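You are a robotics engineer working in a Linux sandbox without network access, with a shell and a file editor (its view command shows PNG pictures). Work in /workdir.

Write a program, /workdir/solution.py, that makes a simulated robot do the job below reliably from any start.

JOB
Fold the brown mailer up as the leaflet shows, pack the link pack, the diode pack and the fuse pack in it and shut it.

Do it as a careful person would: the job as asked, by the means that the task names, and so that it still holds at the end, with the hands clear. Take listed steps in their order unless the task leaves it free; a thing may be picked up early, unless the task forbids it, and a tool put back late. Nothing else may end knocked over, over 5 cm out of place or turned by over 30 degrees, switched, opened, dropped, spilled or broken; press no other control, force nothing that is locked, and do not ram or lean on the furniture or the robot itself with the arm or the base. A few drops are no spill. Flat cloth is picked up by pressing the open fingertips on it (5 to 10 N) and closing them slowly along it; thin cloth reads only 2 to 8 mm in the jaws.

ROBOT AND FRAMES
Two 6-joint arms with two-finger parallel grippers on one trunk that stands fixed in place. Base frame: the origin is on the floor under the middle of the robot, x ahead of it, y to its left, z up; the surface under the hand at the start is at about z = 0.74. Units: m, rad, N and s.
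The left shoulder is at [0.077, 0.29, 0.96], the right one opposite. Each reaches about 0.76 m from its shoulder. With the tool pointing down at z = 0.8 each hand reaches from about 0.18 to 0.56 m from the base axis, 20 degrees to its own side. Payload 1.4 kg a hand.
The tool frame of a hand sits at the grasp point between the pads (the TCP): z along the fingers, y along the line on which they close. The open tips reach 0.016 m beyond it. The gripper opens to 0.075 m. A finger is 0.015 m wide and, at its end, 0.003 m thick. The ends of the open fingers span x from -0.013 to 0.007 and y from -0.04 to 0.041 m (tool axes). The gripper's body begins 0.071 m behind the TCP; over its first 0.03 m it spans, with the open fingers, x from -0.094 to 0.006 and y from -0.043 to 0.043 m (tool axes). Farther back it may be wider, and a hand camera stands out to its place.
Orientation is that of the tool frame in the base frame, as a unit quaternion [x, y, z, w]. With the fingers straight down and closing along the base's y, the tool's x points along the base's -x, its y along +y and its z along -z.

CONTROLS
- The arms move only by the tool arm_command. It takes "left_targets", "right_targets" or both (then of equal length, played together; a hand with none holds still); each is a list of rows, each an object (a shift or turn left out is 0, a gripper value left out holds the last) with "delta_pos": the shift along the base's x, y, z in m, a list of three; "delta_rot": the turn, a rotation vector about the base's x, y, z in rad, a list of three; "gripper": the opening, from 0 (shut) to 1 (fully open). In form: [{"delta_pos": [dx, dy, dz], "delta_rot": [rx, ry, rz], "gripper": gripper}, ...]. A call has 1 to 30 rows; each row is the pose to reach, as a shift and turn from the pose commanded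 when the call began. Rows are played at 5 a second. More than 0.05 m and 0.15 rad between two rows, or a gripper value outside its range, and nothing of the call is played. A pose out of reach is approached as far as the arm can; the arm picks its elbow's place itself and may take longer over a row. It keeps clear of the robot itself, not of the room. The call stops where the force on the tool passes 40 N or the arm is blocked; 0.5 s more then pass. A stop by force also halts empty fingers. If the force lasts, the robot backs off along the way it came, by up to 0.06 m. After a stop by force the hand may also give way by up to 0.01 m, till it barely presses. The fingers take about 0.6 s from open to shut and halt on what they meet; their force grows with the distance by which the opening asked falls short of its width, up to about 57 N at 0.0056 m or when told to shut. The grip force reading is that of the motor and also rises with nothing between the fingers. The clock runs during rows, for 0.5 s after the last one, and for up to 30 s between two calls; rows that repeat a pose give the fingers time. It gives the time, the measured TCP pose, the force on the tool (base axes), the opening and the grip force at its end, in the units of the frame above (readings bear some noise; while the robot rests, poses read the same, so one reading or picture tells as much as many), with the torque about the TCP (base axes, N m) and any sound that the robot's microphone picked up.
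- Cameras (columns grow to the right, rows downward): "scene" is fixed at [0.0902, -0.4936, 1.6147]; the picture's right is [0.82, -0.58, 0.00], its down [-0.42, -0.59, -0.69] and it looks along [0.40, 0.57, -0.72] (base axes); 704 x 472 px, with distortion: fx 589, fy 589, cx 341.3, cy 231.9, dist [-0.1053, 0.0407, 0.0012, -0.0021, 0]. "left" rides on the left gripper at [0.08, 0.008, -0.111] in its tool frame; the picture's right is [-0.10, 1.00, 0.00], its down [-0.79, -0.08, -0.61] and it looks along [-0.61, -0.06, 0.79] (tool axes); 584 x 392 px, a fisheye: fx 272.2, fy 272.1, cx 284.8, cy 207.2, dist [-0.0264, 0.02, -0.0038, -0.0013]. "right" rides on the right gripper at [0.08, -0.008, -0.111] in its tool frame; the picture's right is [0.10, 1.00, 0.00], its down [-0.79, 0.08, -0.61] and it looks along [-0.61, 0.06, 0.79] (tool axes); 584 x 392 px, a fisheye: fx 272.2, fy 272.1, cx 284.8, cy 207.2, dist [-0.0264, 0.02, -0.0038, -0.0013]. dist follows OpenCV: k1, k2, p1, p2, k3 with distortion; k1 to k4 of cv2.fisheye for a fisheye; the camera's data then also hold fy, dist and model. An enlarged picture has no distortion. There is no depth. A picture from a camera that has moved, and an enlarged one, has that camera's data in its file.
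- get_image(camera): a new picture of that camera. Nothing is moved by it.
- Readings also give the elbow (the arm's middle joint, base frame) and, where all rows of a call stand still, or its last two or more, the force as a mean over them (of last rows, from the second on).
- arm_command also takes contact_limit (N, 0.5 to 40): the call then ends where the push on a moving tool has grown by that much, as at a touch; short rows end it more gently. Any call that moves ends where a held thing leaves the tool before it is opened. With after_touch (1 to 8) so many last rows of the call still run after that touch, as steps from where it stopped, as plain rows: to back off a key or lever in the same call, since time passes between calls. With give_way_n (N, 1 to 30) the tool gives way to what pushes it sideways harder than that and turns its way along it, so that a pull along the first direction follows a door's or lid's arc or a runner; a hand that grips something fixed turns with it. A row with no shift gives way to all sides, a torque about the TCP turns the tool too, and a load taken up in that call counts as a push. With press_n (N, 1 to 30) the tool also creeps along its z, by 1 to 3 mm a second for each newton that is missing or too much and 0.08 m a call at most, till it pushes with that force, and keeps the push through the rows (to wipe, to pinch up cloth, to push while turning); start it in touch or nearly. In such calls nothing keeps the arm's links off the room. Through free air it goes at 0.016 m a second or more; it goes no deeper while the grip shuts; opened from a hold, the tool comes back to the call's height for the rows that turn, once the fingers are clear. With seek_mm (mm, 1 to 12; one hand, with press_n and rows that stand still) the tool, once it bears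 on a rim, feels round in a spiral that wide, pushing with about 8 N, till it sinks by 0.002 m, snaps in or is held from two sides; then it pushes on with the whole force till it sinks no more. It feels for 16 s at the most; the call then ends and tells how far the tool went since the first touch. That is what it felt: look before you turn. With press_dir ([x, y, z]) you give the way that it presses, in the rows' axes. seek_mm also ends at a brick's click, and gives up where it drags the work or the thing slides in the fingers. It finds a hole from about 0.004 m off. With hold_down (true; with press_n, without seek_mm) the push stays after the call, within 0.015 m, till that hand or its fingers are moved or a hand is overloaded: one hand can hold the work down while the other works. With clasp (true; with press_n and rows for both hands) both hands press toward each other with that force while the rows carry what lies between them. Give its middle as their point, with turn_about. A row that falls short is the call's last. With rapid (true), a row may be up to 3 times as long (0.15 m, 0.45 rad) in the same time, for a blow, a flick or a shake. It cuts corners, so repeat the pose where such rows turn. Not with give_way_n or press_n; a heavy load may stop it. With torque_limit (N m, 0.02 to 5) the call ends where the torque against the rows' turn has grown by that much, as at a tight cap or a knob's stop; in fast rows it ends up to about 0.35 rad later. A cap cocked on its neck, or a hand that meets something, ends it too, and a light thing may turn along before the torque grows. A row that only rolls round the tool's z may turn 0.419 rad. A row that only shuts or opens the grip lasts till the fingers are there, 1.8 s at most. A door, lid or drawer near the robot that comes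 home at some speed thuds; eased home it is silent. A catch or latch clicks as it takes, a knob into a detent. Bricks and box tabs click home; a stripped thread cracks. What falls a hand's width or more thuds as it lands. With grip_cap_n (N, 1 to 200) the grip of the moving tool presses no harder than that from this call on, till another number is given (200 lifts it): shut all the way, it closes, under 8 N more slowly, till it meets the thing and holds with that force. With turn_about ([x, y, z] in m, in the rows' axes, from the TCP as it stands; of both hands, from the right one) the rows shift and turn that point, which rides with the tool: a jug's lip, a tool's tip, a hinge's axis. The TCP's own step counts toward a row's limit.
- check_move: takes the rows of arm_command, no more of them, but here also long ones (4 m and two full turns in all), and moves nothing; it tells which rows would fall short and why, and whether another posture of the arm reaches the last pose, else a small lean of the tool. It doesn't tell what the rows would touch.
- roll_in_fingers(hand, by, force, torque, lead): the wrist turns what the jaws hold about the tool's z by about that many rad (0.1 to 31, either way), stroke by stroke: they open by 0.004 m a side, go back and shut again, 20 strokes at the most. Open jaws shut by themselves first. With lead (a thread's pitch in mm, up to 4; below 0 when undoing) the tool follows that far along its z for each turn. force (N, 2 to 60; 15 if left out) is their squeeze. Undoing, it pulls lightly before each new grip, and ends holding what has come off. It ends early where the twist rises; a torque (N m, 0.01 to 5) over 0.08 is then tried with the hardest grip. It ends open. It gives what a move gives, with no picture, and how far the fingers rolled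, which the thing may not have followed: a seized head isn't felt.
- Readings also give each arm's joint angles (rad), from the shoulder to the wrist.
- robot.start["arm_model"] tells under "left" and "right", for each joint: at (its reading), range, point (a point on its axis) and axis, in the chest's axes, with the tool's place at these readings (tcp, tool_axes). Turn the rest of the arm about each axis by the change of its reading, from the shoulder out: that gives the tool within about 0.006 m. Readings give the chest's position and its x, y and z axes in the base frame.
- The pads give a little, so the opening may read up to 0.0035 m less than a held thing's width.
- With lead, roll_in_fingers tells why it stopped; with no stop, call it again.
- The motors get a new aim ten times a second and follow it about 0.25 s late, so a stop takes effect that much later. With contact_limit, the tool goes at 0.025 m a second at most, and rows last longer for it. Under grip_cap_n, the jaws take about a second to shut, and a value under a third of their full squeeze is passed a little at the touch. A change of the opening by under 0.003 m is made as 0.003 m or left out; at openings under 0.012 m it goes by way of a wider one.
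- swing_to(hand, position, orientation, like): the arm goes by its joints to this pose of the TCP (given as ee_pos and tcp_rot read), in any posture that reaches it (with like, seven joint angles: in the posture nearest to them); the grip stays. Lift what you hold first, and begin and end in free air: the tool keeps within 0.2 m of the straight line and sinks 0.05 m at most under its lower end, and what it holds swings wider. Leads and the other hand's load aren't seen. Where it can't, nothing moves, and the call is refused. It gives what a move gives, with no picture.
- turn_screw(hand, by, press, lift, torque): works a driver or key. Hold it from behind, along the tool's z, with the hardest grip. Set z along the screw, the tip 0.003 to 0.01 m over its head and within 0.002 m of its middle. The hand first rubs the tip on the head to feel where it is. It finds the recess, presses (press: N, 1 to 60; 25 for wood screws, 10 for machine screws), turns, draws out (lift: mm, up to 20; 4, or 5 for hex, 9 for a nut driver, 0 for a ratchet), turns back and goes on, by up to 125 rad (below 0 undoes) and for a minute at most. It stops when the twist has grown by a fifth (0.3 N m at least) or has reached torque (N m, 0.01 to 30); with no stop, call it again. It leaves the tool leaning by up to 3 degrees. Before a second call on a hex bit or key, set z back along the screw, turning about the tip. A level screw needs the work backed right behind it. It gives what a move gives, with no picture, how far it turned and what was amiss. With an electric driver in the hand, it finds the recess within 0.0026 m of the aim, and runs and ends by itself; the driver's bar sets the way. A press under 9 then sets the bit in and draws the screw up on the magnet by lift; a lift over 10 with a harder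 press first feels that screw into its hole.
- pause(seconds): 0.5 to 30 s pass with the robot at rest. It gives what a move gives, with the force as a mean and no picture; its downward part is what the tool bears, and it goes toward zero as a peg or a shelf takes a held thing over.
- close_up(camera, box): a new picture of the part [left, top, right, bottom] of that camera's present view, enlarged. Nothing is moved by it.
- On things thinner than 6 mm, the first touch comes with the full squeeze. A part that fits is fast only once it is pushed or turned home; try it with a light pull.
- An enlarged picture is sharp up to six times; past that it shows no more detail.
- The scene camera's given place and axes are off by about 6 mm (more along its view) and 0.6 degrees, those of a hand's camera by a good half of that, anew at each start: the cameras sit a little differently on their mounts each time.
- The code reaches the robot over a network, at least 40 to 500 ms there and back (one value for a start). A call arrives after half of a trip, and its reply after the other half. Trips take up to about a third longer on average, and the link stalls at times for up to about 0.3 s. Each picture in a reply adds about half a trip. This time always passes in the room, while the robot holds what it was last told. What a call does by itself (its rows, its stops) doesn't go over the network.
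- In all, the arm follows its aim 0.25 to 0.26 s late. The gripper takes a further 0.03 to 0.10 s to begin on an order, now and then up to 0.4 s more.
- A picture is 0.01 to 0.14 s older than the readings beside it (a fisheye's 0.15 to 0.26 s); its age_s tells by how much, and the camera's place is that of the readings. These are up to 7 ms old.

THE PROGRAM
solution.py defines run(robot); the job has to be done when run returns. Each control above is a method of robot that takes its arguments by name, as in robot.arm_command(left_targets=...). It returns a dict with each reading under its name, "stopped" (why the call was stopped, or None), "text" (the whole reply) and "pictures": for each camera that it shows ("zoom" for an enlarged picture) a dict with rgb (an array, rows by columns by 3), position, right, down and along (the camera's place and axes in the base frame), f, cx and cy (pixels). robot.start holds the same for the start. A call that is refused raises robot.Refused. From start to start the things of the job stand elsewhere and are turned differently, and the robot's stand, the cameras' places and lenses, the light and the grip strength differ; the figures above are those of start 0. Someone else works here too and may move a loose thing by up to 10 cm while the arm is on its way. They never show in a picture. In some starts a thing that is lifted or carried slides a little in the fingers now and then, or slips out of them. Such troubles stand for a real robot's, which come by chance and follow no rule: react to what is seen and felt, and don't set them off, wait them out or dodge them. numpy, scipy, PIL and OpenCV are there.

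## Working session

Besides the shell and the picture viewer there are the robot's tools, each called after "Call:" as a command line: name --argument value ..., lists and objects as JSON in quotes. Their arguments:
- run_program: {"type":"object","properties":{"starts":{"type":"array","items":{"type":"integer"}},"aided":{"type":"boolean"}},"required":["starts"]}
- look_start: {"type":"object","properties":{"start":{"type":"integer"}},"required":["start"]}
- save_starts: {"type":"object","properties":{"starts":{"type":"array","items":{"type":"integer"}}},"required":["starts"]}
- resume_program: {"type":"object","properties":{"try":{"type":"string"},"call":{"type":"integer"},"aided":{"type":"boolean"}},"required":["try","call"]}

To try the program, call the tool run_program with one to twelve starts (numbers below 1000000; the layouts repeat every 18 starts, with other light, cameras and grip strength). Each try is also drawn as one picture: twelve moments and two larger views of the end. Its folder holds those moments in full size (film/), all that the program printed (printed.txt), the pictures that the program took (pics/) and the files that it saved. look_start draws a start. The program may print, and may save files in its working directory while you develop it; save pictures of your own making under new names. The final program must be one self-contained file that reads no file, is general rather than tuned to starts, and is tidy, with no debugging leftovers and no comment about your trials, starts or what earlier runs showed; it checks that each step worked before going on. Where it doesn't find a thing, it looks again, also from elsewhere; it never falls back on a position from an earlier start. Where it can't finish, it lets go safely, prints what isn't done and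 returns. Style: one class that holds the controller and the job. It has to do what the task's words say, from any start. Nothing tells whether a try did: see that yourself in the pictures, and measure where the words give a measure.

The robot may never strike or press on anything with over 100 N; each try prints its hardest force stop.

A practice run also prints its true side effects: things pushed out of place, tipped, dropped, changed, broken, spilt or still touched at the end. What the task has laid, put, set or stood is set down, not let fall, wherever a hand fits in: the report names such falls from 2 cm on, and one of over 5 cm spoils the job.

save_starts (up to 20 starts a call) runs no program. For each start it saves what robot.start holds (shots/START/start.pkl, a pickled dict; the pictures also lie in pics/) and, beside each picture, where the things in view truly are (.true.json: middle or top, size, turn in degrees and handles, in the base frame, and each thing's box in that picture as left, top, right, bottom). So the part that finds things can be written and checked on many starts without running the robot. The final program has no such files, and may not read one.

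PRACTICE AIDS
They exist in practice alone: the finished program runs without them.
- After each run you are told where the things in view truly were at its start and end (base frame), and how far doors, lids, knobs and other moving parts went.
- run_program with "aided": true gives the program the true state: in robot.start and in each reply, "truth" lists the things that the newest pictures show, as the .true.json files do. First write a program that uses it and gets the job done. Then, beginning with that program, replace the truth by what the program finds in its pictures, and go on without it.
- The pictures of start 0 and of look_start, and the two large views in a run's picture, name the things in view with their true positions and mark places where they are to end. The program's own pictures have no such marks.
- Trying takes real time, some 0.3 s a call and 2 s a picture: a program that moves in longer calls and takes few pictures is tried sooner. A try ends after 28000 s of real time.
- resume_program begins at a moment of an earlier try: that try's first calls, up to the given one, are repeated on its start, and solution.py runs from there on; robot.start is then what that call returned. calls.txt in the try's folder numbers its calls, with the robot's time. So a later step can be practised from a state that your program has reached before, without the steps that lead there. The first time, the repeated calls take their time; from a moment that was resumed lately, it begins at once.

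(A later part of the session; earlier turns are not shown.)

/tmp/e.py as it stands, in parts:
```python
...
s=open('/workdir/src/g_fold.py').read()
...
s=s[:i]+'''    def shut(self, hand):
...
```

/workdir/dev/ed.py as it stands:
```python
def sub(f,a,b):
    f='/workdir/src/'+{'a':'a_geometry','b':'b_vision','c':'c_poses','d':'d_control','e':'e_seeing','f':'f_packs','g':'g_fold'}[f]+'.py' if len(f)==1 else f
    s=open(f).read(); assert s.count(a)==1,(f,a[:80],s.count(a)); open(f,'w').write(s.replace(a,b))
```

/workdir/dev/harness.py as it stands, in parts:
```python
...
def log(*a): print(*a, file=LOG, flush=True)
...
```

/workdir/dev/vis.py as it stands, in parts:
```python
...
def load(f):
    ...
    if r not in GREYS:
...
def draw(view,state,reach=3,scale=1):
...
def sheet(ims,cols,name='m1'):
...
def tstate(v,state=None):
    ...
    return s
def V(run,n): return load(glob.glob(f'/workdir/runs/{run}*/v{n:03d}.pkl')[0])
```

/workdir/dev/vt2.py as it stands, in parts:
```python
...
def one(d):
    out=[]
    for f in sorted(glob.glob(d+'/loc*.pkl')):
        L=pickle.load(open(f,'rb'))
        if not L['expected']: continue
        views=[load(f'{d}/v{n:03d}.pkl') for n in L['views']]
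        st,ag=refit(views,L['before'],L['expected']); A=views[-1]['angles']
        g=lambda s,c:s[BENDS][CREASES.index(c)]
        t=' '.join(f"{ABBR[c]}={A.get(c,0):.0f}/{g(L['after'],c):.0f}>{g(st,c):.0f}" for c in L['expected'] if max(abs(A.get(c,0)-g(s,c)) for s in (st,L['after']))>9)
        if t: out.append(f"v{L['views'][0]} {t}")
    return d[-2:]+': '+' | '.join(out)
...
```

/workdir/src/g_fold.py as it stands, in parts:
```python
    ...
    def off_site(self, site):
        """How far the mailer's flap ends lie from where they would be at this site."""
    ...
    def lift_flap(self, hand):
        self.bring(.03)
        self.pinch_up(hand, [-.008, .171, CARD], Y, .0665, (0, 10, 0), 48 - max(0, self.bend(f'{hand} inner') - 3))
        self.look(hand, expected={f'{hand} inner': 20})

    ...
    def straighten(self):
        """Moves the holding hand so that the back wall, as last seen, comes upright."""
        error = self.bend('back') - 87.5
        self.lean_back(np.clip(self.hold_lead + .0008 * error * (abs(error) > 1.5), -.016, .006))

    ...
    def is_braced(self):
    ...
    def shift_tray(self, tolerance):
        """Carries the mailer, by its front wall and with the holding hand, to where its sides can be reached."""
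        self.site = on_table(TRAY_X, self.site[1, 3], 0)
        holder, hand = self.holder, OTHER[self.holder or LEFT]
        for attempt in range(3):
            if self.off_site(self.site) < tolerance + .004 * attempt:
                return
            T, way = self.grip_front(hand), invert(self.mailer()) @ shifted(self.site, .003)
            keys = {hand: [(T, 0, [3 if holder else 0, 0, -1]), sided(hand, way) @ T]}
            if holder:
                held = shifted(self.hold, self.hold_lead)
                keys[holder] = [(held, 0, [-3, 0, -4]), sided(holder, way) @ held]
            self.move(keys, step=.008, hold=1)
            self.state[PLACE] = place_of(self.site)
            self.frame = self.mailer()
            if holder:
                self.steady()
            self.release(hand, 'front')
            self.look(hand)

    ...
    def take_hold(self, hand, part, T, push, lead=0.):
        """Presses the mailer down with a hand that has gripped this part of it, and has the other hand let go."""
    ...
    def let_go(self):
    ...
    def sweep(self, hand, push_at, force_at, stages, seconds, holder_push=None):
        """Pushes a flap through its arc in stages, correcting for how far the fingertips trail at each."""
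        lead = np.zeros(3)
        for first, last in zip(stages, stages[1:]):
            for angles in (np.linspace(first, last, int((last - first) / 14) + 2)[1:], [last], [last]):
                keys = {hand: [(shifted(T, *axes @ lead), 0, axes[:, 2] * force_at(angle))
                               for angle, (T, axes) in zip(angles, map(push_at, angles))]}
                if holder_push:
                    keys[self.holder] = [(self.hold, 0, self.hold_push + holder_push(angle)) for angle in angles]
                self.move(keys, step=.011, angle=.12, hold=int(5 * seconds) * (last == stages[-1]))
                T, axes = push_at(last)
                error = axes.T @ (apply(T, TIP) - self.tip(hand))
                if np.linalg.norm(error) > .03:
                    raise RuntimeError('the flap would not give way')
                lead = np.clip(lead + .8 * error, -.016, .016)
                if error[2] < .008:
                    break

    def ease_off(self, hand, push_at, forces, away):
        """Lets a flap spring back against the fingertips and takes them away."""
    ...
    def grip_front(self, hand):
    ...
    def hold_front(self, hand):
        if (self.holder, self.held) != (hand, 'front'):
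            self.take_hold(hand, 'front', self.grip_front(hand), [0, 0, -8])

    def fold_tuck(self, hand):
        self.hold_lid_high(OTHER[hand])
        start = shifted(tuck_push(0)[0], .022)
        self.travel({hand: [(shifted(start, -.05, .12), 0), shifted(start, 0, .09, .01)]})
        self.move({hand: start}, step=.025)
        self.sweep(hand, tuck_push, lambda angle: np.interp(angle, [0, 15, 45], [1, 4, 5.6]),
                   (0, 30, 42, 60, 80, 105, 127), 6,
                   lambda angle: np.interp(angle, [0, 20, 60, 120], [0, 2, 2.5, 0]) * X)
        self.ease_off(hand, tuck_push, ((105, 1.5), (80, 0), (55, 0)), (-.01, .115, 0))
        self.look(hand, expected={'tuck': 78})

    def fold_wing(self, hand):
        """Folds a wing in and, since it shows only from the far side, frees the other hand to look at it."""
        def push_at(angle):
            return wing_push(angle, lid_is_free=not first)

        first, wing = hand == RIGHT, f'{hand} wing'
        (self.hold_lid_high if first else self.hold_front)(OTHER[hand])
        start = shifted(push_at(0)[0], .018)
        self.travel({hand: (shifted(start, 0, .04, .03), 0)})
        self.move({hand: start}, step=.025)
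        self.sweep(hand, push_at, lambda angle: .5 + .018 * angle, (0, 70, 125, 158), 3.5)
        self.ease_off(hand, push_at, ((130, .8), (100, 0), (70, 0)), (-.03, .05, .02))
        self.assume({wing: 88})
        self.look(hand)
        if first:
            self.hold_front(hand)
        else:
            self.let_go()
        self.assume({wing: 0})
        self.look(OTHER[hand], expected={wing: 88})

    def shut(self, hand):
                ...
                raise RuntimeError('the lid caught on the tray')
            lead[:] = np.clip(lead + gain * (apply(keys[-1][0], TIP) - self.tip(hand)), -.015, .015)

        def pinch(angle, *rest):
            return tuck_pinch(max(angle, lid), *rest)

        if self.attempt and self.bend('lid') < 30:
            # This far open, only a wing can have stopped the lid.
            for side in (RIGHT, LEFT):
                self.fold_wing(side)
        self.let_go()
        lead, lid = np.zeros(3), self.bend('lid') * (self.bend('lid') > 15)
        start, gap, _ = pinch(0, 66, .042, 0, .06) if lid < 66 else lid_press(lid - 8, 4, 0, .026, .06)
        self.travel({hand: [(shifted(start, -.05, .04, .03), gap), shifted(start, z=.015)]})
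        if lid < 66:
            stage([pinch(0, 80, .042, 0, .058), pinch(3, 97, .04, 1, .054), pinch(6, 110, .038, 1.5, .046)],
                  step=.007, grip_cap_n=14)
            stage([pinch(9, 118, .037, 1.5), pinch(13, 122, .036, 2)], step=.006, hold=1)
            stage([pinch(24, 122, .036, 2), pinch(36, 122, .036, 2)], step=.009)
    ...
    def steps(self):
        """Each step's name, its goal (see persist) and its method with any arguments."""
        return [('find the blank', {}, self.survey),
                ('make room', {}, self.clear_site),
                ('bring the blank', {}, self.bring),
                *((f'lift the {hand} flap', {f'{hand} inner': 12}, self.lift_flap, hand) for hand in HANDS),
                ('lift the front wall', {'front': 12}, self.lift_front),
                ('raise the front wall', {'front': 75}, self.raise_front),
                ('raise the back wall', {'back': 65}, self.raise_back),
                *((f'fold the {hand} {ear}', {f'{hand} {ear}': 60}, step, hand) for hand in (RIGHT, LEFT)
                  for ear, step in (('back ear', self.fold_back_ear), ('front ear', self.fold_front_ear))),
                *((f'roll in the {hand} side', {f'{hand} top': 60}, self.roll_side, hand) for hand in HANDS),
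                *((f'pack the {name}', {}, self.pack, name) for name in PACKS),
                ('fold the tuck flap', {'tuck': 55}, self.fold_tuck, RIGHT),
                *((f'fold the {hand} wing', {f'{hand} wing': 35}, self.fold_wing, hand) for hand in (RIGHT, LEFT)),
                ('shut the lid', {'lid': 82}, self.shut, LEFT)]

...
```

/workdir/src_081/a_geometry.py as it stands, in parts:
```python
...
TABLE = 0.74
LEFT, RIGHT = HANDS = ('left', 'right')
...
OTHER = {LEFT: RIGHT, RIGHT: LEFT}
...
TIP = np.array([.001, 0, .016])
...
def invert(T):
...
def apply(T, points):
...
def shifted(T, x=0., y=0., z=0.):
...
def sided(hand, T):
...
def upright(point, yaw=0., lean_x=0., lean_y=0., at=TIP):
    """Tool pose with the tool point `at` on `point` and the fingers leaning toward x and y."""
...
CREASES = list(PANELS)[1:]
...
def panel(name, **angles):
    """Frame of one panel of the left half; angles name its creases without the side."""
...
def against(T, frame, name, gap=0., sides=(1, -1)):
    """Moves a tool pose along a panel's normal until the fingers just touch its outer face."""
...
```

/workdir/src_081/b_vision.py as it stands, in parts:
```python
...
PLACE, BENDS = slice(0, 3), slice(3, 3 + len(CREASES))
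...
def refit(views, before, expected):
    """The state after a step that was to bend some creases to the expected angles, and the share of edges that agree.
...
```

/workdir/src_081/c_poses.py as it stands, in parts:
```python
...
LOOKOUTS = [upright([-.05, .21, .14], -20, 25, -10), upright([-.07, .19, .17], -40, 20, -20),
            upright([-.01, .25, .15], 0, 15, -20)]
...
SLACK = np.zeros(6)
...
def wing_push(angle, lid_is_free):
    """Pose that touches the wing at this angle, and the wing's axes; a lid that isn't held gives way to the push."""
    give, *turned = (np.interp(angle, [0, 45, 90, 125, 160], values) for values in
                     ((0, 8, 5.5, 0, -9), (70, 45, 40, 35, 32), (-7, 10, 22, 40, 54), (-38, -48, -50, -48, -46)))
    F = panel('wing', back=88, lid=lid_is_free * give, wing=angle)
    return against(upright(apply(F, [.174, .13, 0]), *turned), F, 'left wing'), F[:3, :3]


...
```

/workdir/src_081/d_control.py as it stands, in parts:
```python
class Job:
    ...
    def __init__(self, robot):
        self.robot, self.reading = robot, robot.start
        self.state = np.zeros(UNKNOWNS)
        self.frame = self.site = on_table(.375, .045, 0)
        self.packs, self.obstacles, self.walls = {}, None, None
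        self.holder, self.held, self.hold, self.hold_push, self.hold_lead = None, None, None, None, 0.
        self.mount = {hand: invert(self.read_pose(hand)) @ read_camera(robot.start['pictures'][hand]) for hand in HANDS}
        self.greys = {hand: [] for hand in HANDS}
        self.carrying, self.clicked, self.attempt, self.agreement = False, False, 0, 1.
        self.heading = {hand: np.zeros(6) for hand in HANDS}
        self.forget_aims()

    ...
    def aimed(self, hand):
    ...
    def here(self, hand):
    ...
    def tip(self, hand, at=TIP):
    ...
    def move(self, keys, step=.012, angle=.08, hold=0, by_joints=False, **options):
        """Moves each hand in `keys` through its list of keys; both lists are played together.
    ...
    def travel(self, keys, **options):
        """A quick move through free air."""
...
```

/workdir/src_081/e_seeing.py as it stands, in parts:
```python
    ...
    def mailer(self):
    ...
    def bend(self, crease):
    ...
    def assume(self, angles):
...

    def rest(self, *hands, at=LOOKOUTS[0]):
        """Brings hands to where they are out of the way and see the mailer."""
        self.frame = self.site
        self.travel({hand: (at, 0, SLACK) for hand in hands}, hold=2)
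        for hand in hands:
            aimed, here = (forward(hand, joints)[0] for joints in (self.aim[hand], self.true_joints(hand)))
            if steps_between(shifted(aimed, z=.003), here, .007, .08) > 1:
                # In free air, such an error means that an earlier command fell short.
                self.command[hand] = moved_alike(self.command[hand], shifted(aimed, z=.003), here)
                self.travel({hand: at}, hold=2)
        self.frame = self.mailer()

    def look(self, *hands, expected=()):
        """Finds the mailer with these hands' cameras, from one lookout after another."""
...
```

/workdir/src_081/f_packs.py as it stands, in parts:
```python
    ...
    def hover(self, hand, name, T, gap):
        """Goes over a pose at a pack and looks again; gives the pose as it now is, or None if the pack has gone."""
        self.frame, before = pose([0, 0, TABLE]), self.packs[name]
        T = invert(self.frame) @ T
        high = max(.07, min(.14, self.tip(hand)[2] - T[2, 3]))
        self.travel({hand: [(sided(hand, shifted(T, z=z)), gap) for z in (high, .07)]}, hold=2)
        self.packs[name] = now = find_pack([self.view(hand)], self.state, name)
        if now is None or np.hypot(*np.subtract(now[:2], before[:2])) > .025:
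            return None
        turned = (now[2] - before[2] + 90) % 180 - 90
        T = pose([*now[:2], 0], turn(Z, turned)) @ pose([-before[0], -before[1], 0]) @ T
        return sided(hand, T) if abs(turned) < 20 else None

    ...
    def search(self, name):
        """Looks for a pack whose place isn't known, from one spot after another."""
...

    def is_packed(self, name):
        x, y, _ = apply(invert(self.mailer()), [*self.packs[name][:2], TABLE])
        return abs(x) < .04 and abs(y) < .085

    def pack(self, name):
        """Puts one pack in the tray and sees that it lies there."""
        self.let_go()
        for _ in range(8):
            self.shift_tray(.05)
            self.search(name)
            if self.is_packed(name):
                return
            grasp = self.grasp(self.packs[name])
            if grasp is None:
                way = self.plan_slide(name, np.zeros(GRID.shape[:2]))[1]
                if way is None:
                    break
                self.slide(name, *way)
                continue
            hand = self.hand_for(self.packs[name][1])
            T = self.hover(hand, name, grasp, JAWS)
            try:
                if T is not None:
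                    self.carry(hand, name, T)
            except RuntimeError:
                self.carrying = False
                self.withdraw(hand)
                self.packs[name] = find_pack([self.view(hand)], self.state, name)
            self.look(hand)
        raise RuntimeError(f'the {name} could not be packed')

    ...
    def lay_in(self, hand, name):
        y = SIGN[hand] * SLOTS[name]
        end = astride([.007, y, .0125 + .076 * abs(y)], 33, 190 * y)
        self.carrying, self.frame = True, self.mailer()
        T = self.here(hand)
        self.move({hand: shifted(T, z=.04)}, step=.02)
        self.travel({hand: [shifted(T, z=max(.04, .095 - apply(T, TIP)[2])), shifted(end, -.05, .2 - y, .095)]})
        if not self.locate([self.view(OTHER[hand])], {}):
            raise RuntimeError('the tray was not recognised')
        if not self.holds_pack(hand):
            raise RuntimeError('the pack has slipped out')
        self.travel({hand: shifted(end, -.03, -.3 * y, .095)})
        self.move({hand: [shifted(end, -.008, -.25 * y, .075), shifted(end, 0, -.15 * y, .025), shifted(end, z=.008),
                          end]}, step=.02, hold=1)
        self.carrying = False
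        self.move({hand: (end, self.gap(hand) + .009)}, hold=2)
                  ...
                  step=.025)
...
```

```bash
cd /workdir; python3 dev/lg.py 081_start78 7 8 | cut -c1-190 | sed -e 's/\[[a-z]*([-0-9,]*)[-0-9,]*\] *//g' | tail -62
```

```text
124 unpin L(-2,-7,92)e(5,-2,2)g0.0f[0,0,-3]
125 raise_back L(-38,201,122)e(2,1,2)g0.0f[4,-1,1]
126 take_hold R(51,126,112)e(-7,2,-8)g2.2f[4,-2,7] box(-6,0)-2 rw=4
LOC v35 [ 0.331  0.09  -0.4  ] 0.3s 0.99 off(2,-1)0.1 back=86/87 lid=-1/-1 rw=4/2
== 8 fold the right back ear call 128 t 285
129 grip_from_side L(62,141,184)e(-1,3,-3)g54f[-7,-2,-2] box(2,-1)0
130 grip_from_side L(62,85,106)e(-1,2,-0)g54f[6,4,-1] box(2,-2)0
131 grip L(64,84,107)e(0,1,0)g2.2f[5,2,1] box(1,-2)0
132 take_hold L(58,86,105)e(-2,3,-2)g2.2f[8,2,14] R(64,126,115)e(2,0,3)g2.2f[4,0,-5] box(-0,-3)1
133 release R(65,180,197)e(1,-0,2)g35f[-1,-3,-3] box(-1,-3)1 lid=1 rw=8
LOC v36 [0.329 0.087 1.046] 0.1s 0.99 off(1,0)-0.4 rw=8/2
136 steady L(59,87,104)e(0,4,-3)g2.2f[5,4,14] box(1,0)-0 back=88
137 grip_front R(-59,66,99)e(-1,4,-5)g34f[-3,5,1]
138 grip_front R(-60,63,41)e(-2,1,-3)g34f[2,0,3]
139 grip R(-57,62,42)e(1,0,-2)g2.5f[1,1,4]
140 shift_tray R(0,68,41)e(-15,3,-3)g2.5f[-9,4,4] L(124,83,105)e(-11,5,-2)g2.2f[-5,1,6] box(52,-3)1 front=92 back=78 lid=6
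141 steady L(50,89,103)e(-9,6,-4)g2.2f[4,2,14] box(-19,0)2 lid=8
142 release R(-70,62,122)e(-2,-3,1)g34f[0,0,-4] front=86
LOC v37 [0.38  0.085 1.799] 0.1s 0.99 off(1,0)-0.1 rw=8/2
145 steady L(54,88,104)e(2,5,-3)g2.2f[6,1,14] box(1,0)-0 back=91 lid=-1
146 grip_front R(-59,66,101)e(-1,4,-3)g34f[-4,5,-1]
147 grip_front R(-60,63,41)e(-2,1,-3)g34f[0,0,3] box(0,0)-0
148 grip R(-58,62,41)e(-0,-0,-3)g2.5f[1,0,4] front=88
149 shift_tray R(-52,64,41)e(-15,3,-3)g2.5f[-10,6,5] L(70,85,106)e(-7,5,-1)g2.2f[-3,2,6] box(1,0)-0 front=92 back=81 lid=4
150 steady L(46,89,104)e(-6,6,-3)g2.2f[5,2,14] box(-19,0)2
151 release R(-71,65,122)e(-1,-2,2)g34f[-1,0,-3] front=86
LOC v38 [0.38  0.085 1.737] 0.1s 0.99 off(1,-0)-0.1 lw=-1/-5 rw=8/2
154 steady L(50,88,104)e(3,5,-3)g2.2f[6,0,15] box(0,-0)-0 back=95 lid=-4
155 grip_front R(-58,65,100)e(-0,3,-4)g34f[-4,4,1]
156 grip_front R(-61,63,41)e(-3,1,-3)g34f[2,1,3]
157 grip R(-58,62,41)e(0,-0,-3)g2.5f[0,0,4]
158 shift_tray R(-52,64,41)e(-15,3,-3)g2.5f[-10,5,4] L(67,85,106)e(-6,5,-1)g2.2f[-4,2,6] box(0,1)-0 front=92 back=83 lid=2
159 steady L(43,89,104)e(-5,6,-3)g2.2f[6,2,16] box(-20,1)2
160 release R(-70,64,122)e(0,-0,1)g34f[0,0,-4] box(-20,0)2 front=86
LOC v39 [0.38  0.086 1.705] 0.1s 0.99 off(1,-1)-0.0 lid=4/8 lw=-1/-6 rw=8/3
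163 steady L(47,88,104)e(2,5,-3)g2.2f[5,0,14] box(1,-1)-0 back=96 lid=-6
164 fold_back_ear R(77,174,60)e(-2,1,-4)g0.0f[-8,0,1] box(1,0)-0
165 fold_back_ear R(88,128,14)e(-1,1,0)g0.0f[-9,2,3]
167 fold_back_ear R(58,92,20)e(27,21,3)g0.0f[-3,10,5] box(-7,6)-3 back=93 lid=-2 lw=4 rbe=51
168 fold_back_ear R(25,170,78)e(1,-0,1)g0.0f[4,-2,-3] box(-6,5)-1 rbe=27
LOC v40 [0.373 0.09  0.682] 0.3s 0.98 off(2,0)-0.0 lw=2/-3
171 steady L(55,87,104)e(5,4,-3)g2.2f[0,-2,19] box(2,0)-0 back=91 lw=1
172 grip_front R(-58,64,101)e(-1,2,-3)g34f[-5,4,0] box(1,0)-0
173 grip_front R(-60,62,42)e(-2,0,-2)g34f[0,0,3]
174 grip R(-58,61,43)e(-1,-1,-1)g2.5f[1,0,4]
175 shift_tray R(-41,69,42)e(-13,2,-2)g2.5f[-10,4,4] L(75,83,106)e(-7,5,-1)g2.2f[-4,1,6] box(10,-3)1 front=92 back=83 lid=3
176 steady L(45,90,104)e(-5,7,-3)g2.2f[4,4,16] box(-18,2)2
177 release R(-68,63,124)e(-1,-1,1)g34f[-1,0,-4] box(-18,1)2 front=86
LOC v41 [0.382 0.086 1.75 ] 0.1s 0.98 off(1,-0)-0.1 lw=-0/-4
180 steady L(50,87,104)e(1,4,-2)g2.2f[6,0,13] box(1,-0)-0 back=95 lid=-5
181 fold_back_ear R(77,173,60)e(-2,1,-4)g0.0f[-8,-1,1]
182 fold_back_ear R(87,127,15)e(-2,-0,1)g0.0f[-7,1,2]
184 fold_back_ear R(64,90,20)e(28,22,4)g0.0f[-4,10,5] box(-5,5)-2 back=92 lid=-2 lw=3 rbe=54
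185 fold_back_ear R(28,169,81)e(4,-1,4)g0.0f[4,-3,-4] box(-7,6)-2 rbe=29
LOC v42 [0.373 0.091 0.273] 0.3s 0.97 off(1,1)-0.6 lw=4/-1
188 steady L(56,86,104)e(3,3,-3)g2.2f[-1,-2,20] box(1,0)-1 back=90
189 fold_back_ear R(77,174,60)e(-2,1,-3)g0.0f[-7,0,2] lw=1
190 fold_back_ear R(88,128,14)e(-1,0,-0)g0.0f[-7,2,4]
192 fold_back_ear R(43,65,21)e(7,-3,5)g0.0f[-4,3,3] box(2,0)0 rbe=161
193 fold_back_ear R(27,169,81)e(2,-1,3)g0.0f[4,-2,-4] rbe=92
LOC v43 [0.373 0.092 0.915] 0.2s 0.99 off(3,-0)-0.3
196 steady L(56,86,104)e(1,3,-3)g2.2f[5,0,15] box(2,-0)-0
```

```bash
cd /workdir; cat > dev/sb.py <<'E'
"""sb.py PREFIX: box place at steps 9,13,17 and setbacks per run"""
import glob,re,sys
for d in sorted(glob.glob(f'/workdir/runs/{sys.argv[1]}*')):
    txt=open(d+'/log.txt').read(); out=[]
    for m in re.finditer(r'== (\d+) [^\n]*\n(.*?)(?=== \d|END)',txt,re.S):
        i=int(m[1]); L=re.findall(r'LOC v\d+ \[\s*(\S+)\s+(\S+)\s+(\S+?)\s*\]',m[2])
        if i in(7,9,12,13,16,20) and L: out.append(f'{i}:({float(L[-1][0])*1000:.0f},{float(L[-1][1])*1000:.0f})')
        n=len(re.findall(r' shift_tray ',m[2]))
        if n>1: out.append(f'{i}:shift x{n}')
    p=open(d+'/printed.txt').read()
    print(d.split('/')[-1],' '.join(out),'|',' ; '.join(l[9:60] if l.startswith('Setback') else l[:40] for l in p.split('\n') if l.strip()))
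E
python3 dev/sb.py 080; python3 dev/sb.py 081
```

```text
080_start41 7:(330,93) 9:(382,91) 12:(378,87) 13:(392,87) 16:(394,91) 20:(368,55) | stopped in row 6 (left hand): the force on the tool ; the tuck did not stay folded ; END shut the lid 422 865  box(-2,-1)0 fr
080_start46 7:(372,60) 9:(386,55) 12:(381,56) 13:(394,54) 16:(393,58) 20:(383,53) | the lid did not stay folded ; the lid did not stay folded ; the lid did not stay folded ; Stopped: the mailer was not recognised.  ; END shut the lid 444 1026  box(182,105)1
080_start49 7:(379,51) 9:(385,56) 12:(384,54) 13:(394,55) 16:(394,60) 20:(400,47) | the right inner did not stay folded ; Stopped: the mailer was not recognised.  ; END shut the lid 436 992  box(-18,61)79 
080_start53 7:(374,62) 9:(384,57) 12:(386,55) 13:(397,51) 16:(395,54) 20:(399,47) | Stopped: the mailer was not recognised.  ; END shut the lid 453 1029  box(48,69)86 
080_start56 7:(362,93) 9:(382,90) 12:(383,91) 13:(398,85) 16:(397,88) 20:(394,85) | END shut the lid 411 875  box(-1,-0)1 lf
080_start58 7:(351,54) 8:shift x2 9:(385,52) 12:(388,51) 13:(385,48) 16:(385,54) 20:(356,36) | the right back ear did not stay folded ; END shut the lid 403 835  box(-1,-1)-0 l
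080_start60 7:(341,94) 8:shift x2 9:(379,89) 12:(382,93) 13:(396,89) 16:(394,91) | the link pack could not be packed ; the flap would not give way ; the flap would not give way ; the flap would not give way ; the flap would not give way ; Stopped: the flap would not give way. No ; END fold the tuck flap 444 1023  box(1,-
080_start61 7:(375,94) 9:(382,92) 12:(384,88) 13:(395,90) 16:(395,93) 20:(391,37) | the lid did not stay folded ; the lid did not stay folded ; the mailer was not recognised ; the lid did not stay folded ; Stopped: the lid did not stay folded. No ; END shut the lid 476 1028  box(1,-5)0 fr
080_start65 7:(362,53) 8:shift x2 9:(378,46) 12:(381,45) 13:(396,45) 16:(396,48) 20:(383,30) | END shut the lid 404 901  box(-1,-1)0 lf
080_start66 7:(365,68) 9:(383,59) 12:(387,59) 13:(396,58) 16:(396,62) 20:(391,59) | the right back ear did not stay folded ; the flap would not give way ; END shut the lid 416 914  box(-1,-1)-1 l
080_start68 7:(371,64) 9:(389,57) 12:(384,57) 13:(393,54) 16:(392,57) 20:(392,55) | END shut the lid 363 783  box(0,-0)-0 lf
080_start69 7:(339,82) 9:(385,85) 12:(386,84) 13:(394,82) 16:(395,85) | Stopped: the mailer was not recognised.  ; END fold the tuck flap 338 724  box(7,6)
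081_start73 7:(321,50) 9:(386,52) 12:(387,50) 13:(398,45) 16:(397,48) 20:(410,40) | END shut the lid 400 800  box(-1,0)0 lid
081_start74 7:(363,93) 9:(382,91) 12:(380,91) 13:(396,86) 16:(395,90) 20:(382,75) | END shut the lid 428 998  box(-2,-2)0 lf
081_start75 7:(358,63) 9:(389,59) 12:(385,59) 13:(392,52) 16:(391,55) 20:(381,29) | stopped in row 4 (left hand): the force on the tool ; the tuck did not stay folded ; END shut the lid 395 937  box(2,-0)-0 lf
081_start76 7:(343,56) 9:(386,58) 12:(388,57) 13:(386,55) 16:(387,59) 20:(390,47) | the left inner did not stay folded ; END shut the lid 398 837  box(-2,-1)-0 l
081_start77 7:(324,97) 8:shift x4 9:(382,90) 12:(391,93) 13:(396,88) 16:(396,90) 20:(400,85) | the right back ear did not stay folded ; END shut the lid 423 880  box(-1,-2)-0 l
081_start78 7:(331,90) 8:shift x4 9:(380,87) 12:(386,83) 13:(390,81) 15:shift x2 16:(405,80) 20:(381,40) | the right back ear did not stay folded ; the right back ear did not stay folded ; stopped in row 8 (left hand): the force on the tool ; the left wing did not stay folded ; END shut the lid 499 1158  box(0,-0)0 li
081_start79 7:(366,103) 9:(382,92) 12:(385,92) 13:(396,87) 16:(395,91) | the tuck did not stay folded ; the flap would not give way ; the flap would not give way ; the flap would not give way ; Stopped: the flap would not give way. No ; END fold the tuck flap 366 826  box(-0,-
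081_start81 7:(369,51) 9:(382,49) 12:(386,51) 13:(393,47) 16:(388,49) 20:(384,42) | stopped in row 4 (right hand): the force on the too ; END shut the lid 395 830  box(0,1)0 lfe=
081_start82 7:(355,61) 9:(382,58) 12:(376,55) 13:(396,51) 16:(396,55) 20:(405,45) 20:shift x2 | the lid caught on the tray ; the grip missed the card ; the grip missed the card ; the grip missed the card ; Stopped: the grip missed the card. Not d ; END shut the lid 466 909  box(0,1)-0 lfe
081_start84 7:(367,69) 9:(387,61) 12:(383,63) 13:(394,58) 16:(393,62) 20:(398,16) | the lid caught on the tray ; the grip missed the card ; the grip missed the card ; the grip missed the card ; Stopped: the grip missed the card. Not d ; END shut the lid 436 1039  box(-1,1)-1 t
081_start85 7:(368,67) 9:(385,57) 12:(379,59) 13:(394,53) 16:(391,58) 20:(362,188) | the lid caught on the tray ; the grip missed the card ; the grip missed the card ; the grip missed the card ; Stopped: the grip missed the card. Not d ; END shut the lid 420 942  box(5,2)-2 fro
081_start89 7:(374,62) 9:(381,56) 12:(379,57) 13:(391,51) 16:(391,56) 20:(402,31) 20:shift x2 | the lid caught on the tray ; the grip missed the card ; the grip missed the card ; the grip missed the card ; Stopped: the grip missed the card. Not d ; END shut the lid 442 875  box(1,-0)0 lfe
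```

```bash
cd /workdir; cat dev/vis.py | head -60
```

```text
import sys,glob,pickle,time
exec(open('/workdir/src/a_geometry.py').read()); exec(open('/workdir/src/b_vision.py').read())
from PIL import Image
np.set_printoptions(precision=4,suppress=True,linewidth=200)
def load(f):
    d=pickle.load(open(f,'rb')); r=f.rsplit('/',1)[0]
    if r not in GREYS:
        GREYS[r]={h:[] for h in HANDS}
        for g in sorted(glob.glob(r+'/v*.pkl'))[:14]: e=pickle.load(open(g,'rb')); prepare(e['picture'],GREYS[r][e['hand']])
    return dict(d,**prepare(d['picture'],list(GREYS[r][d['hand']])))
GREYS={}
def truth(views,name='brown mailer'):
    for v in views[::-1]:
        for t in v['truth'] or []:
            if t['name']==name: return t
def tplace(views): t=truth(views); return np.array([*t['centre'][:2],t['yaw']+90])
def draw(view,state,reach=3,scale=1):
    cam=camera_of(view,state)[0]; base=on_table(*state[PLACE]); F={n:base@f for n,f in panel_frames(dict(zip(CREASES,state[BENDS]))).items()}
    P,A,O=silhouette(F,cam[:3,3]); out,_,found,seen=find_edges(view,cam,P,A,reach); im=cv2.resize(view['picture']['rgb'],None,fx=scale,fy=scale,interpolation=cv2.INTER_CUBIC)
    for u,o,f,s in zip((project(view['lens'],cam,P)+.5)*scale-.5,out,found,seen): cv2.circle(im,tuple(np.round(u).astype(int).tolist()),1,(80,80,255) if not s else (0,255,0) if f and abs(o)<2 else (255,0,0),-1)
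    return im
def sheet(ims,cols,name='m1'):
    ims=list(ims); ims+=[ims[0]*0]*(-len(ims)%cols); Image.fromarray(np.vstack([np.hstack(ims[i:i+cols]) for i in range(0,len(ims),cols)])).save(f'/workdir/pics/{name}.png')
SPREAD=np.r_[.03,.03,6,np.full(len(CREASES),.5),ARM_SPREAD,ARM_SPREAD]
def tstate(v,state=None):
    s=(v['state'] if state is None else state).copy(); m=v['truth']['brown mailer']
    s[PLACE]=place_of(v['G']@on_table(*m['centre'][:2],m['yaw']+90)@pose([-.0012,0,0]))
    for c,a in v['angles'].items(): s[BENDS][CREASES.index(c)]=a
    return s
def V(run,n): return load(glob.glob(f'/workdir/runs/{run}*/v{n:03d}.pkl')[0])
```

```bash
cd /workdir; cat > /tmp/a.py <<'E'
exec(open('/workdir/dev/vis.py').read())
ims=[]
for run,n in (('081_start79',62),):
    v=V(run,n); L=pickle.load(open(glob.glob(f'/workdir/runs/{run}*/loc{n:03d}.pkl')[0],'rb'))
    ims+=[draw(v,tstate(v),scale=1),draw(v,L['after'],scale=1)]
import re
t=open('/workdir/runs/081_start75/log.txt').read(); n=int(re.search(r'LOC v(\d+)[^\n]*tuck=78/27',t)[1])
v=V('081_start75',n); L=pickle.load(open(f'/workdir/runs/081_start75/loc{n:03d}.pkl','rb')); ims+=[draw(v,tstate(v)),draw(v,L['after'])]
sheet(ims,2)
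E
python3 /tmp/a.py
```

```text
(no output)
```

View /workdir/pics/m1.png

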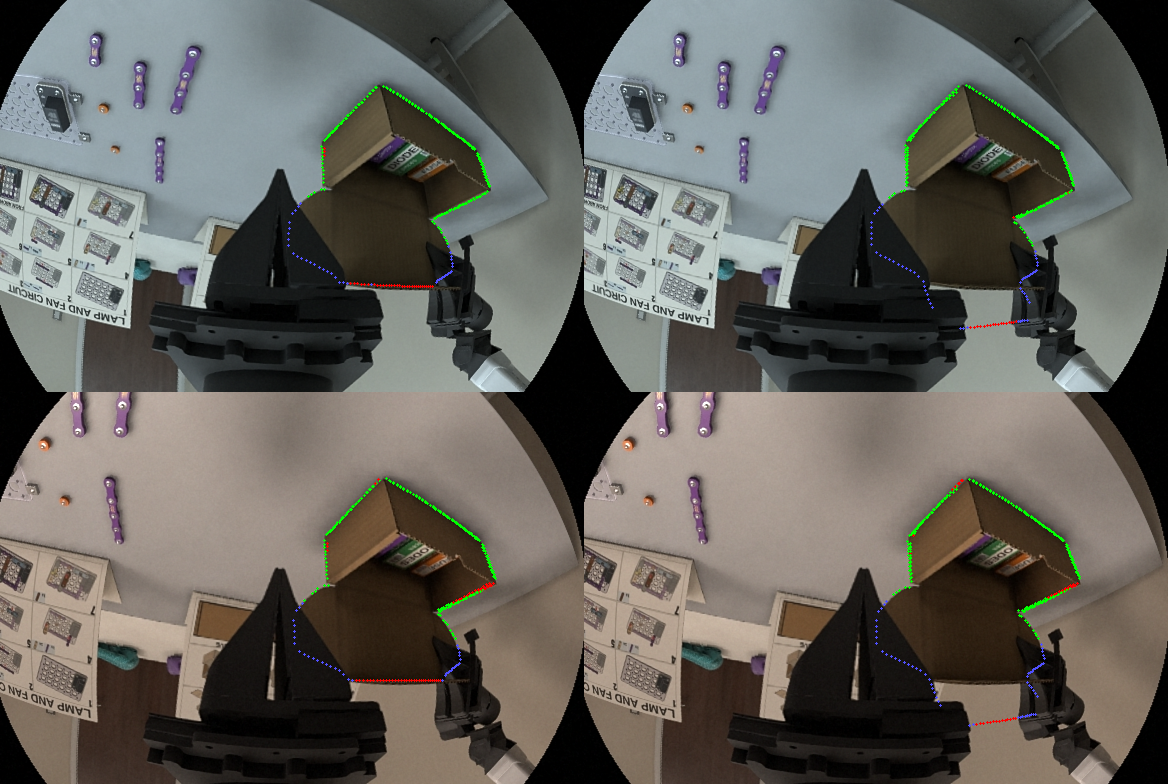

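```bash
cd /workdir; cat > /tmp/a.py <<'E'
exec(open('/workdir/dev/vis.py').read())
import re
for d in sorted(glob.glob('/workdir/runs/08[01]*')+glob.glob('/workdir/runs/077*')):
    run=d.split('/')[-1]; out=[]
    for f in sorted(glob.glob(d+'/loc*.pkl')):
        L=pickle.load(open(f,'rb'))
        if L['step']!='fold the tuck flap' or 'tuck' not in L['expected']: continue
        vs=[V(run,n) for n in L['views']]; b=L['before'].copy(); i=BENDS.start+CREASES.index('tuck'); j=BENDS.start+CREASES.index('lid')
        b[i]=78; s,a=refit(vs,b,{'tuck':78})
        out.append(f"true {vs[-1]['angles']['tuck']:.0f} was {L['after'][i]:.0f} now {s[i]:.0f} lid {s[j]:.0f} ({a:.2f})")
        if len(out)>1: break
    print(run,' | '.join(out),flush=True)
E
timeout 560 python3 /tmp/a.py
```

```text
077_start36 true 81 was 78 now 78 lid 6 (0.98)
077_start37 true 73 was 71 now 71 lid 6 (0.96)
077_start39 true 84 was 78 now 78 lid 3 (0.97)
077_start41 true 12 was 21 now 78 lid 7 (0.92) | true 20 was 17 now 74 lid 28 (0.75)
077_start42 
077_start43 true 76 was 70 now 78 lid 6 (0.97)
077_start44 
077_start45 true 78 was 78 now 78 lid 6 (0.97)
077_start46 true 83 was 78 now 78 lid 5 (1.00)
077_start49 
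077_start52 true 85 was 78 now 78 lid 5 (0.97)
077_start53 true 36 was 30 now 38 lid -1 (0.97) | true 80 was 63 now 93 lid 4 (0.97)
080_start41 true 76 was 54 now 92 lid 0 (0.97) | true 76 was 99 now 94 lid 2 (0.80)
080_start46 true 84 was 78 now 78 lid 3 (0.95)
080_start49 true 84 was 78 now 78 lid 4 (0.98)
080_start53 true 89 was 78 now 78 lid 4 (0.99)
080_start56 true 71 was 71 now 71 lid 4 (0.98)
080_start58 true 85 was 78 now 78 lid 5 (0.96)
080_start60 true 1 was 13 now 74 lid 3 (0.90) | true 1 was 14 now 74 lid 2 (0.91)
080_start61 true 67 was 69 now 74 lid 2 (0.67)
080_start65 true 85 was 78 now 78 lid 3 (0.93)
080_start66 true 28 was 24 now 74 lid 3 (0.93) | true 82 was 78 now 78 lid 6 (0.98)
080_start68 true 86 was 78 now 78 lid 6 (0.94)
080_start69 true 60 was -1 now 56 lid 34 (0.34) | true 60 was -1 now 78 lid -12 (0.45)
081_start73 true 74 was 66 now 79 lid 1 (0.97)
081_start74 true 85 was 78 now 78 lid 4 (0.99)
081_start75 true 78 was 27 now 93 lid 5 (0.94) | true 78 was 71 now 70 lid 19 (0.91)
081_start76 true 84 was 78 now 78 lid 5 (0.91)
081_start77 true 80 was 78 now 78 lid 3 (0.97)
081_start78 true 68 was 66 now 66 lid 7 (0.99)
081_start79 true 78 was 26 now 92 lid 4 (0.95) | true 78 was 25 now 78 lid 7 (0.92)
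081_start81 true 84 was 78 now 78 lid 6 (0.97)
081_start82 true 71 was 69 now 68 lid 13 (0.85)
081_start84 true 84 was 78 now 78 lid 4 (0.91)
081_start85 true 75 was 72 now 72 lid 6 (0.98)
081_start89 true 84 was 78 now 78 lid 4 (0.94)
```

```bash
cd /workdir; cat > /tmp/e.py <<'E'
exec(open('/workdir/dev/ed.py').read())
sub('c','''    give, *turned = (np.interp(angle, [0, 45, 90, 125, 160], values) for values in
                     ((0, 8, 5.5, 0, -9), (70, 45, 40, 35, 32), (-7, 10, 22, 40, 54), (-38, -48, -50, -48, -46)))
    F = panel('wing', back=88, lid=lid_is_free * give, wing=angle)
    return against(upright(apply(F, [.174, .13, 0]), *turned), F, 'left wing'), F[:3, :3]
''','''    give, out, *turned = (np.interp(angle, [0, 45, 90, 125, 160], values) for values in
                          ((0, 8, 5.5, 0, -1), (.038, .038, .04, .043, .045),
                           (70, 45, 40, 35, 32), (-7, 10, 22, 40, 54), (-38, -48, -50, -48, -46)))
    F = panel('wing', back=88, lid=lid_is_free * give, wing=angle)
    return against(upright(apply(F, [.174, .092 + out, 0]), *turned), F, 'left wing'), F[:3, :3]
''')
sub('g','''    def fold_wing(self, hand):
        """Folds a wing in and, since it shows only from the far side, frees the other hand to look at it."""
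        def push_at(angle):
            return wing_push(angle, lid_is_free=not first)

        first, wing = hand == RIGHT, f'{hand} wing'
        (self.hold_lid_high if first else self.hold_front)(OTHER[hand])
        start = shifted(push_at(0)[0], .018)
        self.travel({hand: (shifted(start, 0, .04, .03), 0)})
        self.move({hand: start}, step=.025)
        self.sweep(hand, push_at, lambda angle: .5 + .018 * angle, (0, 70, 125, 158), 3.5)
        self.ease_off(hand, push_at, ((130, .8), (100, 0), (70, 0)), (-.03, .05, .02))
        self.assume({wing: 88})
        self.look(hand)
        if first:
            self.hold_front(hand)
        else:
            self.let_go()
        self.assume({wing: 0})
        self.look(OTHER[hand], expected={wing: 88})
''','''    def fold_wing(self, hand, lid_is_free):
        """Folds a wing in and, since it shows only from the far side, frees the other hand to look at it."""
        def push_at(angle):
            return wing_push(angle, lid_is_free)

        wing, start = f'{hand} wing', shifted(push_at(0)[0], .018)
        (self.hold_front if lid_is_free else self.hold_lid_high)(OTHER[hand])
        # A free lid gives way, so its wing takes a second push.
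        for _ in range(1 + lid_is_free):
            self.travel({hand: (shifted(start, 0, .04, .03), 0)})
            self.move({hand: start}, step=.025)
            self.sweep(hand, push_at, lambda angle: .5 + .017 * angle, (0, 70, 120, 140, 158), 3.5)
            self.ease_off(hand, push_at, ((130, .8), (100, 0), (70, 0)), (-.03, .05, .02))
            self.assume({wing: 88})
            self.look(hand)
        if lid_is_free:
            self.let_go()
        else:
            self.hold_front(hand)
        if not self.attempt:
            self.assume({wing: 0})
        self.look(OTHER[hand], expected={wing: 88})
''')
sub('g','''            for side in (RIGHT, LEFT):
                self.fold_wing(side)
''','''            for side in HANDS:
                self.fold_wing(side, True)
''')
sub('g','''self.fold_wing, hand) for hand in (RIGHT, LEFT)),''','''self.fold_wing, hand, hand == LEFT)
                  for hand in (RIGHT, LEFT)),''')
sub('g',"self.take_hold(hand, 'front', self.grip_front(hand), [0, 0, -8])","self.take_hold(hand, 'front', self.grip_front(hand), [0, 0, -13])")
sub('g','''                if np.linalg.norm(error) > .03:
''','''                if error[2] > .025 or np.linalg.norm(error[:2]) > .03:
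''')
sub('g','''(-.01, .115, 0))
        self.look(hand, expected={'tuck': 78})
''','''(-.01, .115, 0))
        if self.attempt:
            # The flap's edge doesn't show against every background; a second full push counts unless it is seen up.
            self.assume({'lid': 0, 'tuck': 78})
        self.look(hand, expected={'tuck': 78})
''')
sub('g','''        error = self.bend('back') - 87.5
''','''        astray = (apply(self.aimed(self.holder), TIP) - apply(self.hold, TIP))[0] - self.hold_lead
        error = self.bend('back') - 87.5 + 500 * astray
''')
sub('g',"if self.off_site(self.site) < tolerance + .004 * attempt:","if self.off_site(self.site) < tolerance + .008 * attempt:")
E
python3 /tmp/e.py; python3 dev/lg.py 081_start75 3 3 | cut -c1-200 | sed -e 's/\[[a-z]*([-0-9,]*)[-0-9,]*\] *//g' | head -24; python3 dev/lg.py 081_start81 3 5 | cut -c1-200 | sed -e 's/\[[a-z]*([-0-9,]*)[-0-9,]*\] *//g' | grep -B4 -A3 STOP;  python3 dev/lg.py 080_start41 3 5 | cut -c1-200 | sed -e 's/\[[a-z]*([-0-9,]*)[-0-9,]*\] *//g' | grep -B4 -A3 STOP
```

```text
== 3 lift the left flap call 52 t 90
53 pinch_up L(-10,210,43)e(-2,1,-3)g75f[-4,3,1] box(0,-0)1
54 pinch_up L(-14,211,11)e(-6,2,-3)g75f[0,1,2]
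55 pinch_up L(-12,211,4)e(-4,1,-2)g74f[-1,2,18]
56 pinch_up L(-13,211,1)e(-0,1,-1)g74f[2,-1,15]
TEXT 57 row 4 (left hand):  at 40 N (the readings
57 pinch_up L(-11,209,1)e(0,0,0)g65f[0,1,4] box(-1,3)1  STOP stopped in row 4 (left hand): the force on the tool passed its
RECOVER stopped in row 4 (left hand): the force on the tool passed its limit at 40 N (the readings are from after the stop); the commanded pose is now the measured one
58 withdraw L(-18,212,105)e(0,1,5)g75f[0,0,-3] box(0,1)1
59 withdraw R(-70,216,243)e(0,1,4)g25f[0,0,-3]
LOC v25 [0.371 0.055 2.601] 0.4s 0.99 off(-0,1)0.6 li=0/5
63 pinch_up L(-10,210,43)e(-2,1,-3)g75f[-5,3,0] box(-0,1)1
64 pinch_up L(-14,212,11)e(-6,3,-3)g75f[0,2,2]
65 pinch_up L(-14,211,4)e(-6,2,-1)g74f[-1,3,20]
66 pinch_up L(-14,212,0)e(-1,1,-1)g74f[1,-2,12]
67 pinch_up L(-13,210,0)e(0,4,-1)g64f[0,3,17] box(1,3)1
68 pinch_up L(-14,210,4)e(-0,3,-2)g64f[-2,6,20] li=7
69 pinch_up L(-14,197,23)e(-0,1,-4)g58f[-2,5,19] li=48
70 pinch_up L(-12,206,64)e(2,-2,0)g74f[-1,-1,-3] box(2,3)2 li=20
LOC v27 [0.373 0.058 3.388] 0.3s 0.98 off(1,0)0.8 li=20/18
83 pinch_up R(-92,61,13)e(-2,1,-1)g74f[0,0,3]
84 pinch_up R(-92,62,5)e(-2,2,-1)g74f[-1,0,19]
85 pinch_up R(-92,63,3)e(1,2,1)g74f[5,-2,10]
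TEXT 86 row 4 (right hand):  at 40 N (the reading
86 pinch_up R(-90,64,2)e(0,0,0)g64f[-2,1,5] box(0,1)-0 STOP stopped in row 4 (right hand): the force on the tool passed its
RECOVER stopped in row 4 (right hand): the force on the tool passed its limit at 40 N (the readings are from after the stop); the commanded pose is now the measured one
87 withdraw L(-57,223,243)e(-1,-1,4)g25f[0,-2,-4]
88 withdraw R(-92,78,101)e(0,2,0)g74f[-1,-1,-4] box(1,1)-0
```

```bash
cd /workdir; cat > /tmp/e.py <<'E'
exec(open('/workdir/dev/ed.py').read())
sub('f','''    def is_packed(self, name):
        x, y, _ = apply(invert(self.mailer()), [*self.packs[name][:2], TABLE])
        return abs(x) < .04 and abs(y) < .085
''','''    def is_packed(self, name):
        pack = self.packs[name]
        return pack and (np.abs(apply(invert(self.mailer()), [*pack[:2], TABLE])[:2]) < (.04, .085)).all()
''')
sub('f','''        for _ in range(8):
            self.shift_tray(.05)
            self.search(name)
            if self.is_packed(name):
                return
            grasp = self.grasp(self.packs[name])
''','''        for _ in range(10):
            if self.is_packed(name):
                return
            self.shift_tray(.05)
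            if not self.packs[name]:
                self.search(name)
                continue
            grasp = self.grasp(self.packs[name])
''')
sub('f','''        high = max(.07, min(.14, self.tip(hand)[2] - T[2, 3]))
        self.travel({hand: [(sided(hand, shifted(T, z=z)), gap) for z in (high, .07)]}, hold=2)
''','''        high, low = (sided(hand, shifted(T, z=z)) for z in (np.clip(self.tip(hand)[2] - T[2, 3], .07, .14), .07))
        self.travel({hand: [(key, gap) for key in (*self.detour(hand, high), high, low)]}, hold=2)
''')
sub('f','''        self.travel({hand: [shifted(T, z=max(.04, .095 - apply(T, TIP)[2])), shifted(end, -.05, .2 - y, .095)]})
''','''        T = shifted(T, z=max(.04, .095 - apply(T, TIP)[2]))
        self.travel({hand: [T, *self.detour(hand, T), shifted(end, -.05, .2 - y, .095)]})
''')
sub('e','''        self.frame = self.site
        self.travel({hand: (at, 0, SLACK) for hand in hands}, hold=2)
''','''        self.frame = self.site
        for hand in hands:
            for T in self.detour(hand, self.here(hand)):
                self.travel({hand: T})
        self.travel({hand: (at, 0, SLACK) for hand in hands}, hold=2)
''')
sub('e','''    def rest(self, *hands, at=LOOKOUTS[0]):
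''','''    def detour(self, hand, T):
        """For a pose behind the upright lid, the one by which the hand gets round the wing: a list of one or none."""
        x, y, _ = apply(sided(hand, invert(self.mailer()) @ self.frame) @ T, TIP)
        return [shifted(T, y=.23 - y)] if self.is_braced() and x > .1 and y < .22 else []

    def rest(self, *hands, at=LOOKOUTS[0]):
''')
E
python3 /tmp/e.py; cat dev/dry3.py | head -70; ls runs/081_start75 | grep -v pkl
```

```text
"""dry3.py LAYOUT [x y [trayx]] : dry run of src/*.py with stubbed vision"""
import glob,pickle
exec(open('/workdir/dev/dry2.py').read().split("\nif __name__")[0])
ns={}; exec(''.join(open(f).read() for f in sorted(glob.glob('/workdir/src/*.py'))),ns); N=type('N',(),{k:staticmethod(v) if callable(v) and not isinstance(v,type) else v for k,v in ns.items() if not k.startswith('__')})
import os; ELSEWHERE=os.environ.get('ELSE')
class Dry(N.Job):
    def __init__(s,f,place=None): s.f=f; s.aims=[]; s.opening={h:1 for h in HANDS}; s.fixed=place; s.rec=[]; s.fakegap=None; N.Job.__init__(s,f)
    def servo_pose(s,h,q,w): s.aims.append((h,q)); s.rec.append((s.f.step,h,q,w)); return N.Job.servo_pose(s,h,q,w)
    def play(s,rows,options):
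        A=[]; it=iter(s.aims)
        for row in rows:
            for h,(T,g) in row.items():
                if g is not None: s.opening[h]=min(1,g/.075)
                a=next(it,None)
                if a: A.append((*a,s.opening[h]))
        s.aims=[]; fr=s.frame; s.frame=s.mailer(); quick=len(A)>0 and getattr(s,'intravel',False)
        s.f.look(s,A[::2]+A[1::2][-1:] if len(rows[0])==1 else A,{c:s.bend(c) for c in N.CREASES} if quick else None); s.frame=fr
        N.Job.play(s,rows,options); s.clicked=True
    def travel(s,*a,**k): s.intravel=True; N.Job.travel(s,*a,**k); s.intravel=False
    def gap(s,h): return s.fakegap or (.064 if s.f.step.startswith('lift') else .009 if s.f.step.endswith('side') and h!=s.holder else .002)
    def is_held(s): return True
    def rest(s,*hands,at=N.LOOKOUTS[0]): s.frame=s.site; s.travel({h:(at,0,N.SLACK) for h in hands},hold=2); s.frame=s.mailer()
    def view(s,h): return None
    def locate(s,views,expected):
        for c,a in expected.items(): s.state[N.BENDS][N.CREASES.index(c)]=a[0] if isinstance(a,tuple) else a
        s.frame=s.mailer(); s.nloc=getattr(s,'nloc',0)+1
        return not(ELSEWHERE and s.nloc%3 and sys._getframe(1).f_code.co_name=='look')
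    def recover(s,e): raise
    def survey(s):
        T={t['name']:t for t in s.f.truth}; m=T['brown mailer']; s.state[N.PLACE]=[*m['centre'][:2],m['yaw']+90]
        for x,y,z,*t in N.SURVEY: N.Job.travel(s,{h:(N.upright([x,y,z],*t),0) for h in HANDS})
        s.true={n:[*T[n]['centre'][:2],T[n]['yaw'],N.PACKS[n][0]] for n in N.PACKS}; s.packs=dict(s.true); ns['find_pack']=lambda v,st,n,*a:s.true[n]
        G=N.GRID; y0=m['centre'][1]; s.obstacles=((G[...,0]<.2)|(G[...,1]>y0+.39)|((G[...,0]>max(.63,m['centre'][0]+.305))&(abs(G[...,1]-y0)<.2))|((G[...,1]<y0-.345)&(G[...,0]>.27)&(G[...,0]<.56)&(G[...,1]>y0-.36))|((G[...,1]<y0-.42)&(G[...,0]>.62))).astype(np.float32)
        s.walls=N.grown(cv2.erode(s.obstacles*(G[...,0]>.25),np.ones((11,11))),.06)
        if s.fixed:
            s.state[N.PLACE]=[*s.fixed[:2],0]; s.frame=s.site=s.mailer(); s.walls*=0
            for n,p in zip(N.PACKS,((.45,-.25),(.4,-.27),(.45,.33))): s.packs[n]=s.true[n]=[*p,0,N.PACKS[n][0]]
    def clear_site(s):
        if not s.fixed: N.Job.clear_site(s); print('  site',s.site[:2,3].round(3))
    def slide(s,name,hand,press,shift):
        print('  slide',name,np.round(s.true[name][:3],2),np.round(shift,3),hand,'lean',round(np.degrees(np.arccos(-press[2,2])))); N.Job.slide(s,name,hand,press,shift)
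        s.packs[name]=s.true[name]=[s.true[name][0]+shift[0],s.true[name][1]+shift[1],*s.true[name][2:]]
    def carry(s,hand,name,T):
        s.fakegap=s.packs[name][3][1]; N.Job.carry(s,hand,name,T); s.fakegap=None; s.packs[name]=s.true[name]=[*ap(s.mailer(),[.007,N.SLOTS[name],0])[:2],0,N.PACKS[name][0]]
    def withdraw(s,h): raise
    def wait(s,t):
        if t==1: raise
        N.Job.wait(s,t)
def dry(n,place=None,quiet=False,only=None):
    f=Fake2(n,quiet); j=Dry(f,place)
    if place and len(place)>2: ns['TRAY_X']=place[2]
    for name,goal,step,*a in j.steps():
        f.step=name
        if only and not only(name,j): continue
        try: step(*a)
        except (RuntimeError,TypeError) as e: f.say('ERROR '+str(e),0)
    return f,j
if __name__=='__main__':
    f,j=dry(int(sys.argv[1]),[float(a) for a in sys.argv[2:]]); print('t',round(f.t),'calls',f.calls); pickle.dump(j.rec,open('/tmp/rec.pkl','wb'))
calls.txt
film
film.png
log.txt
pics
printed.txt
solution.py
```

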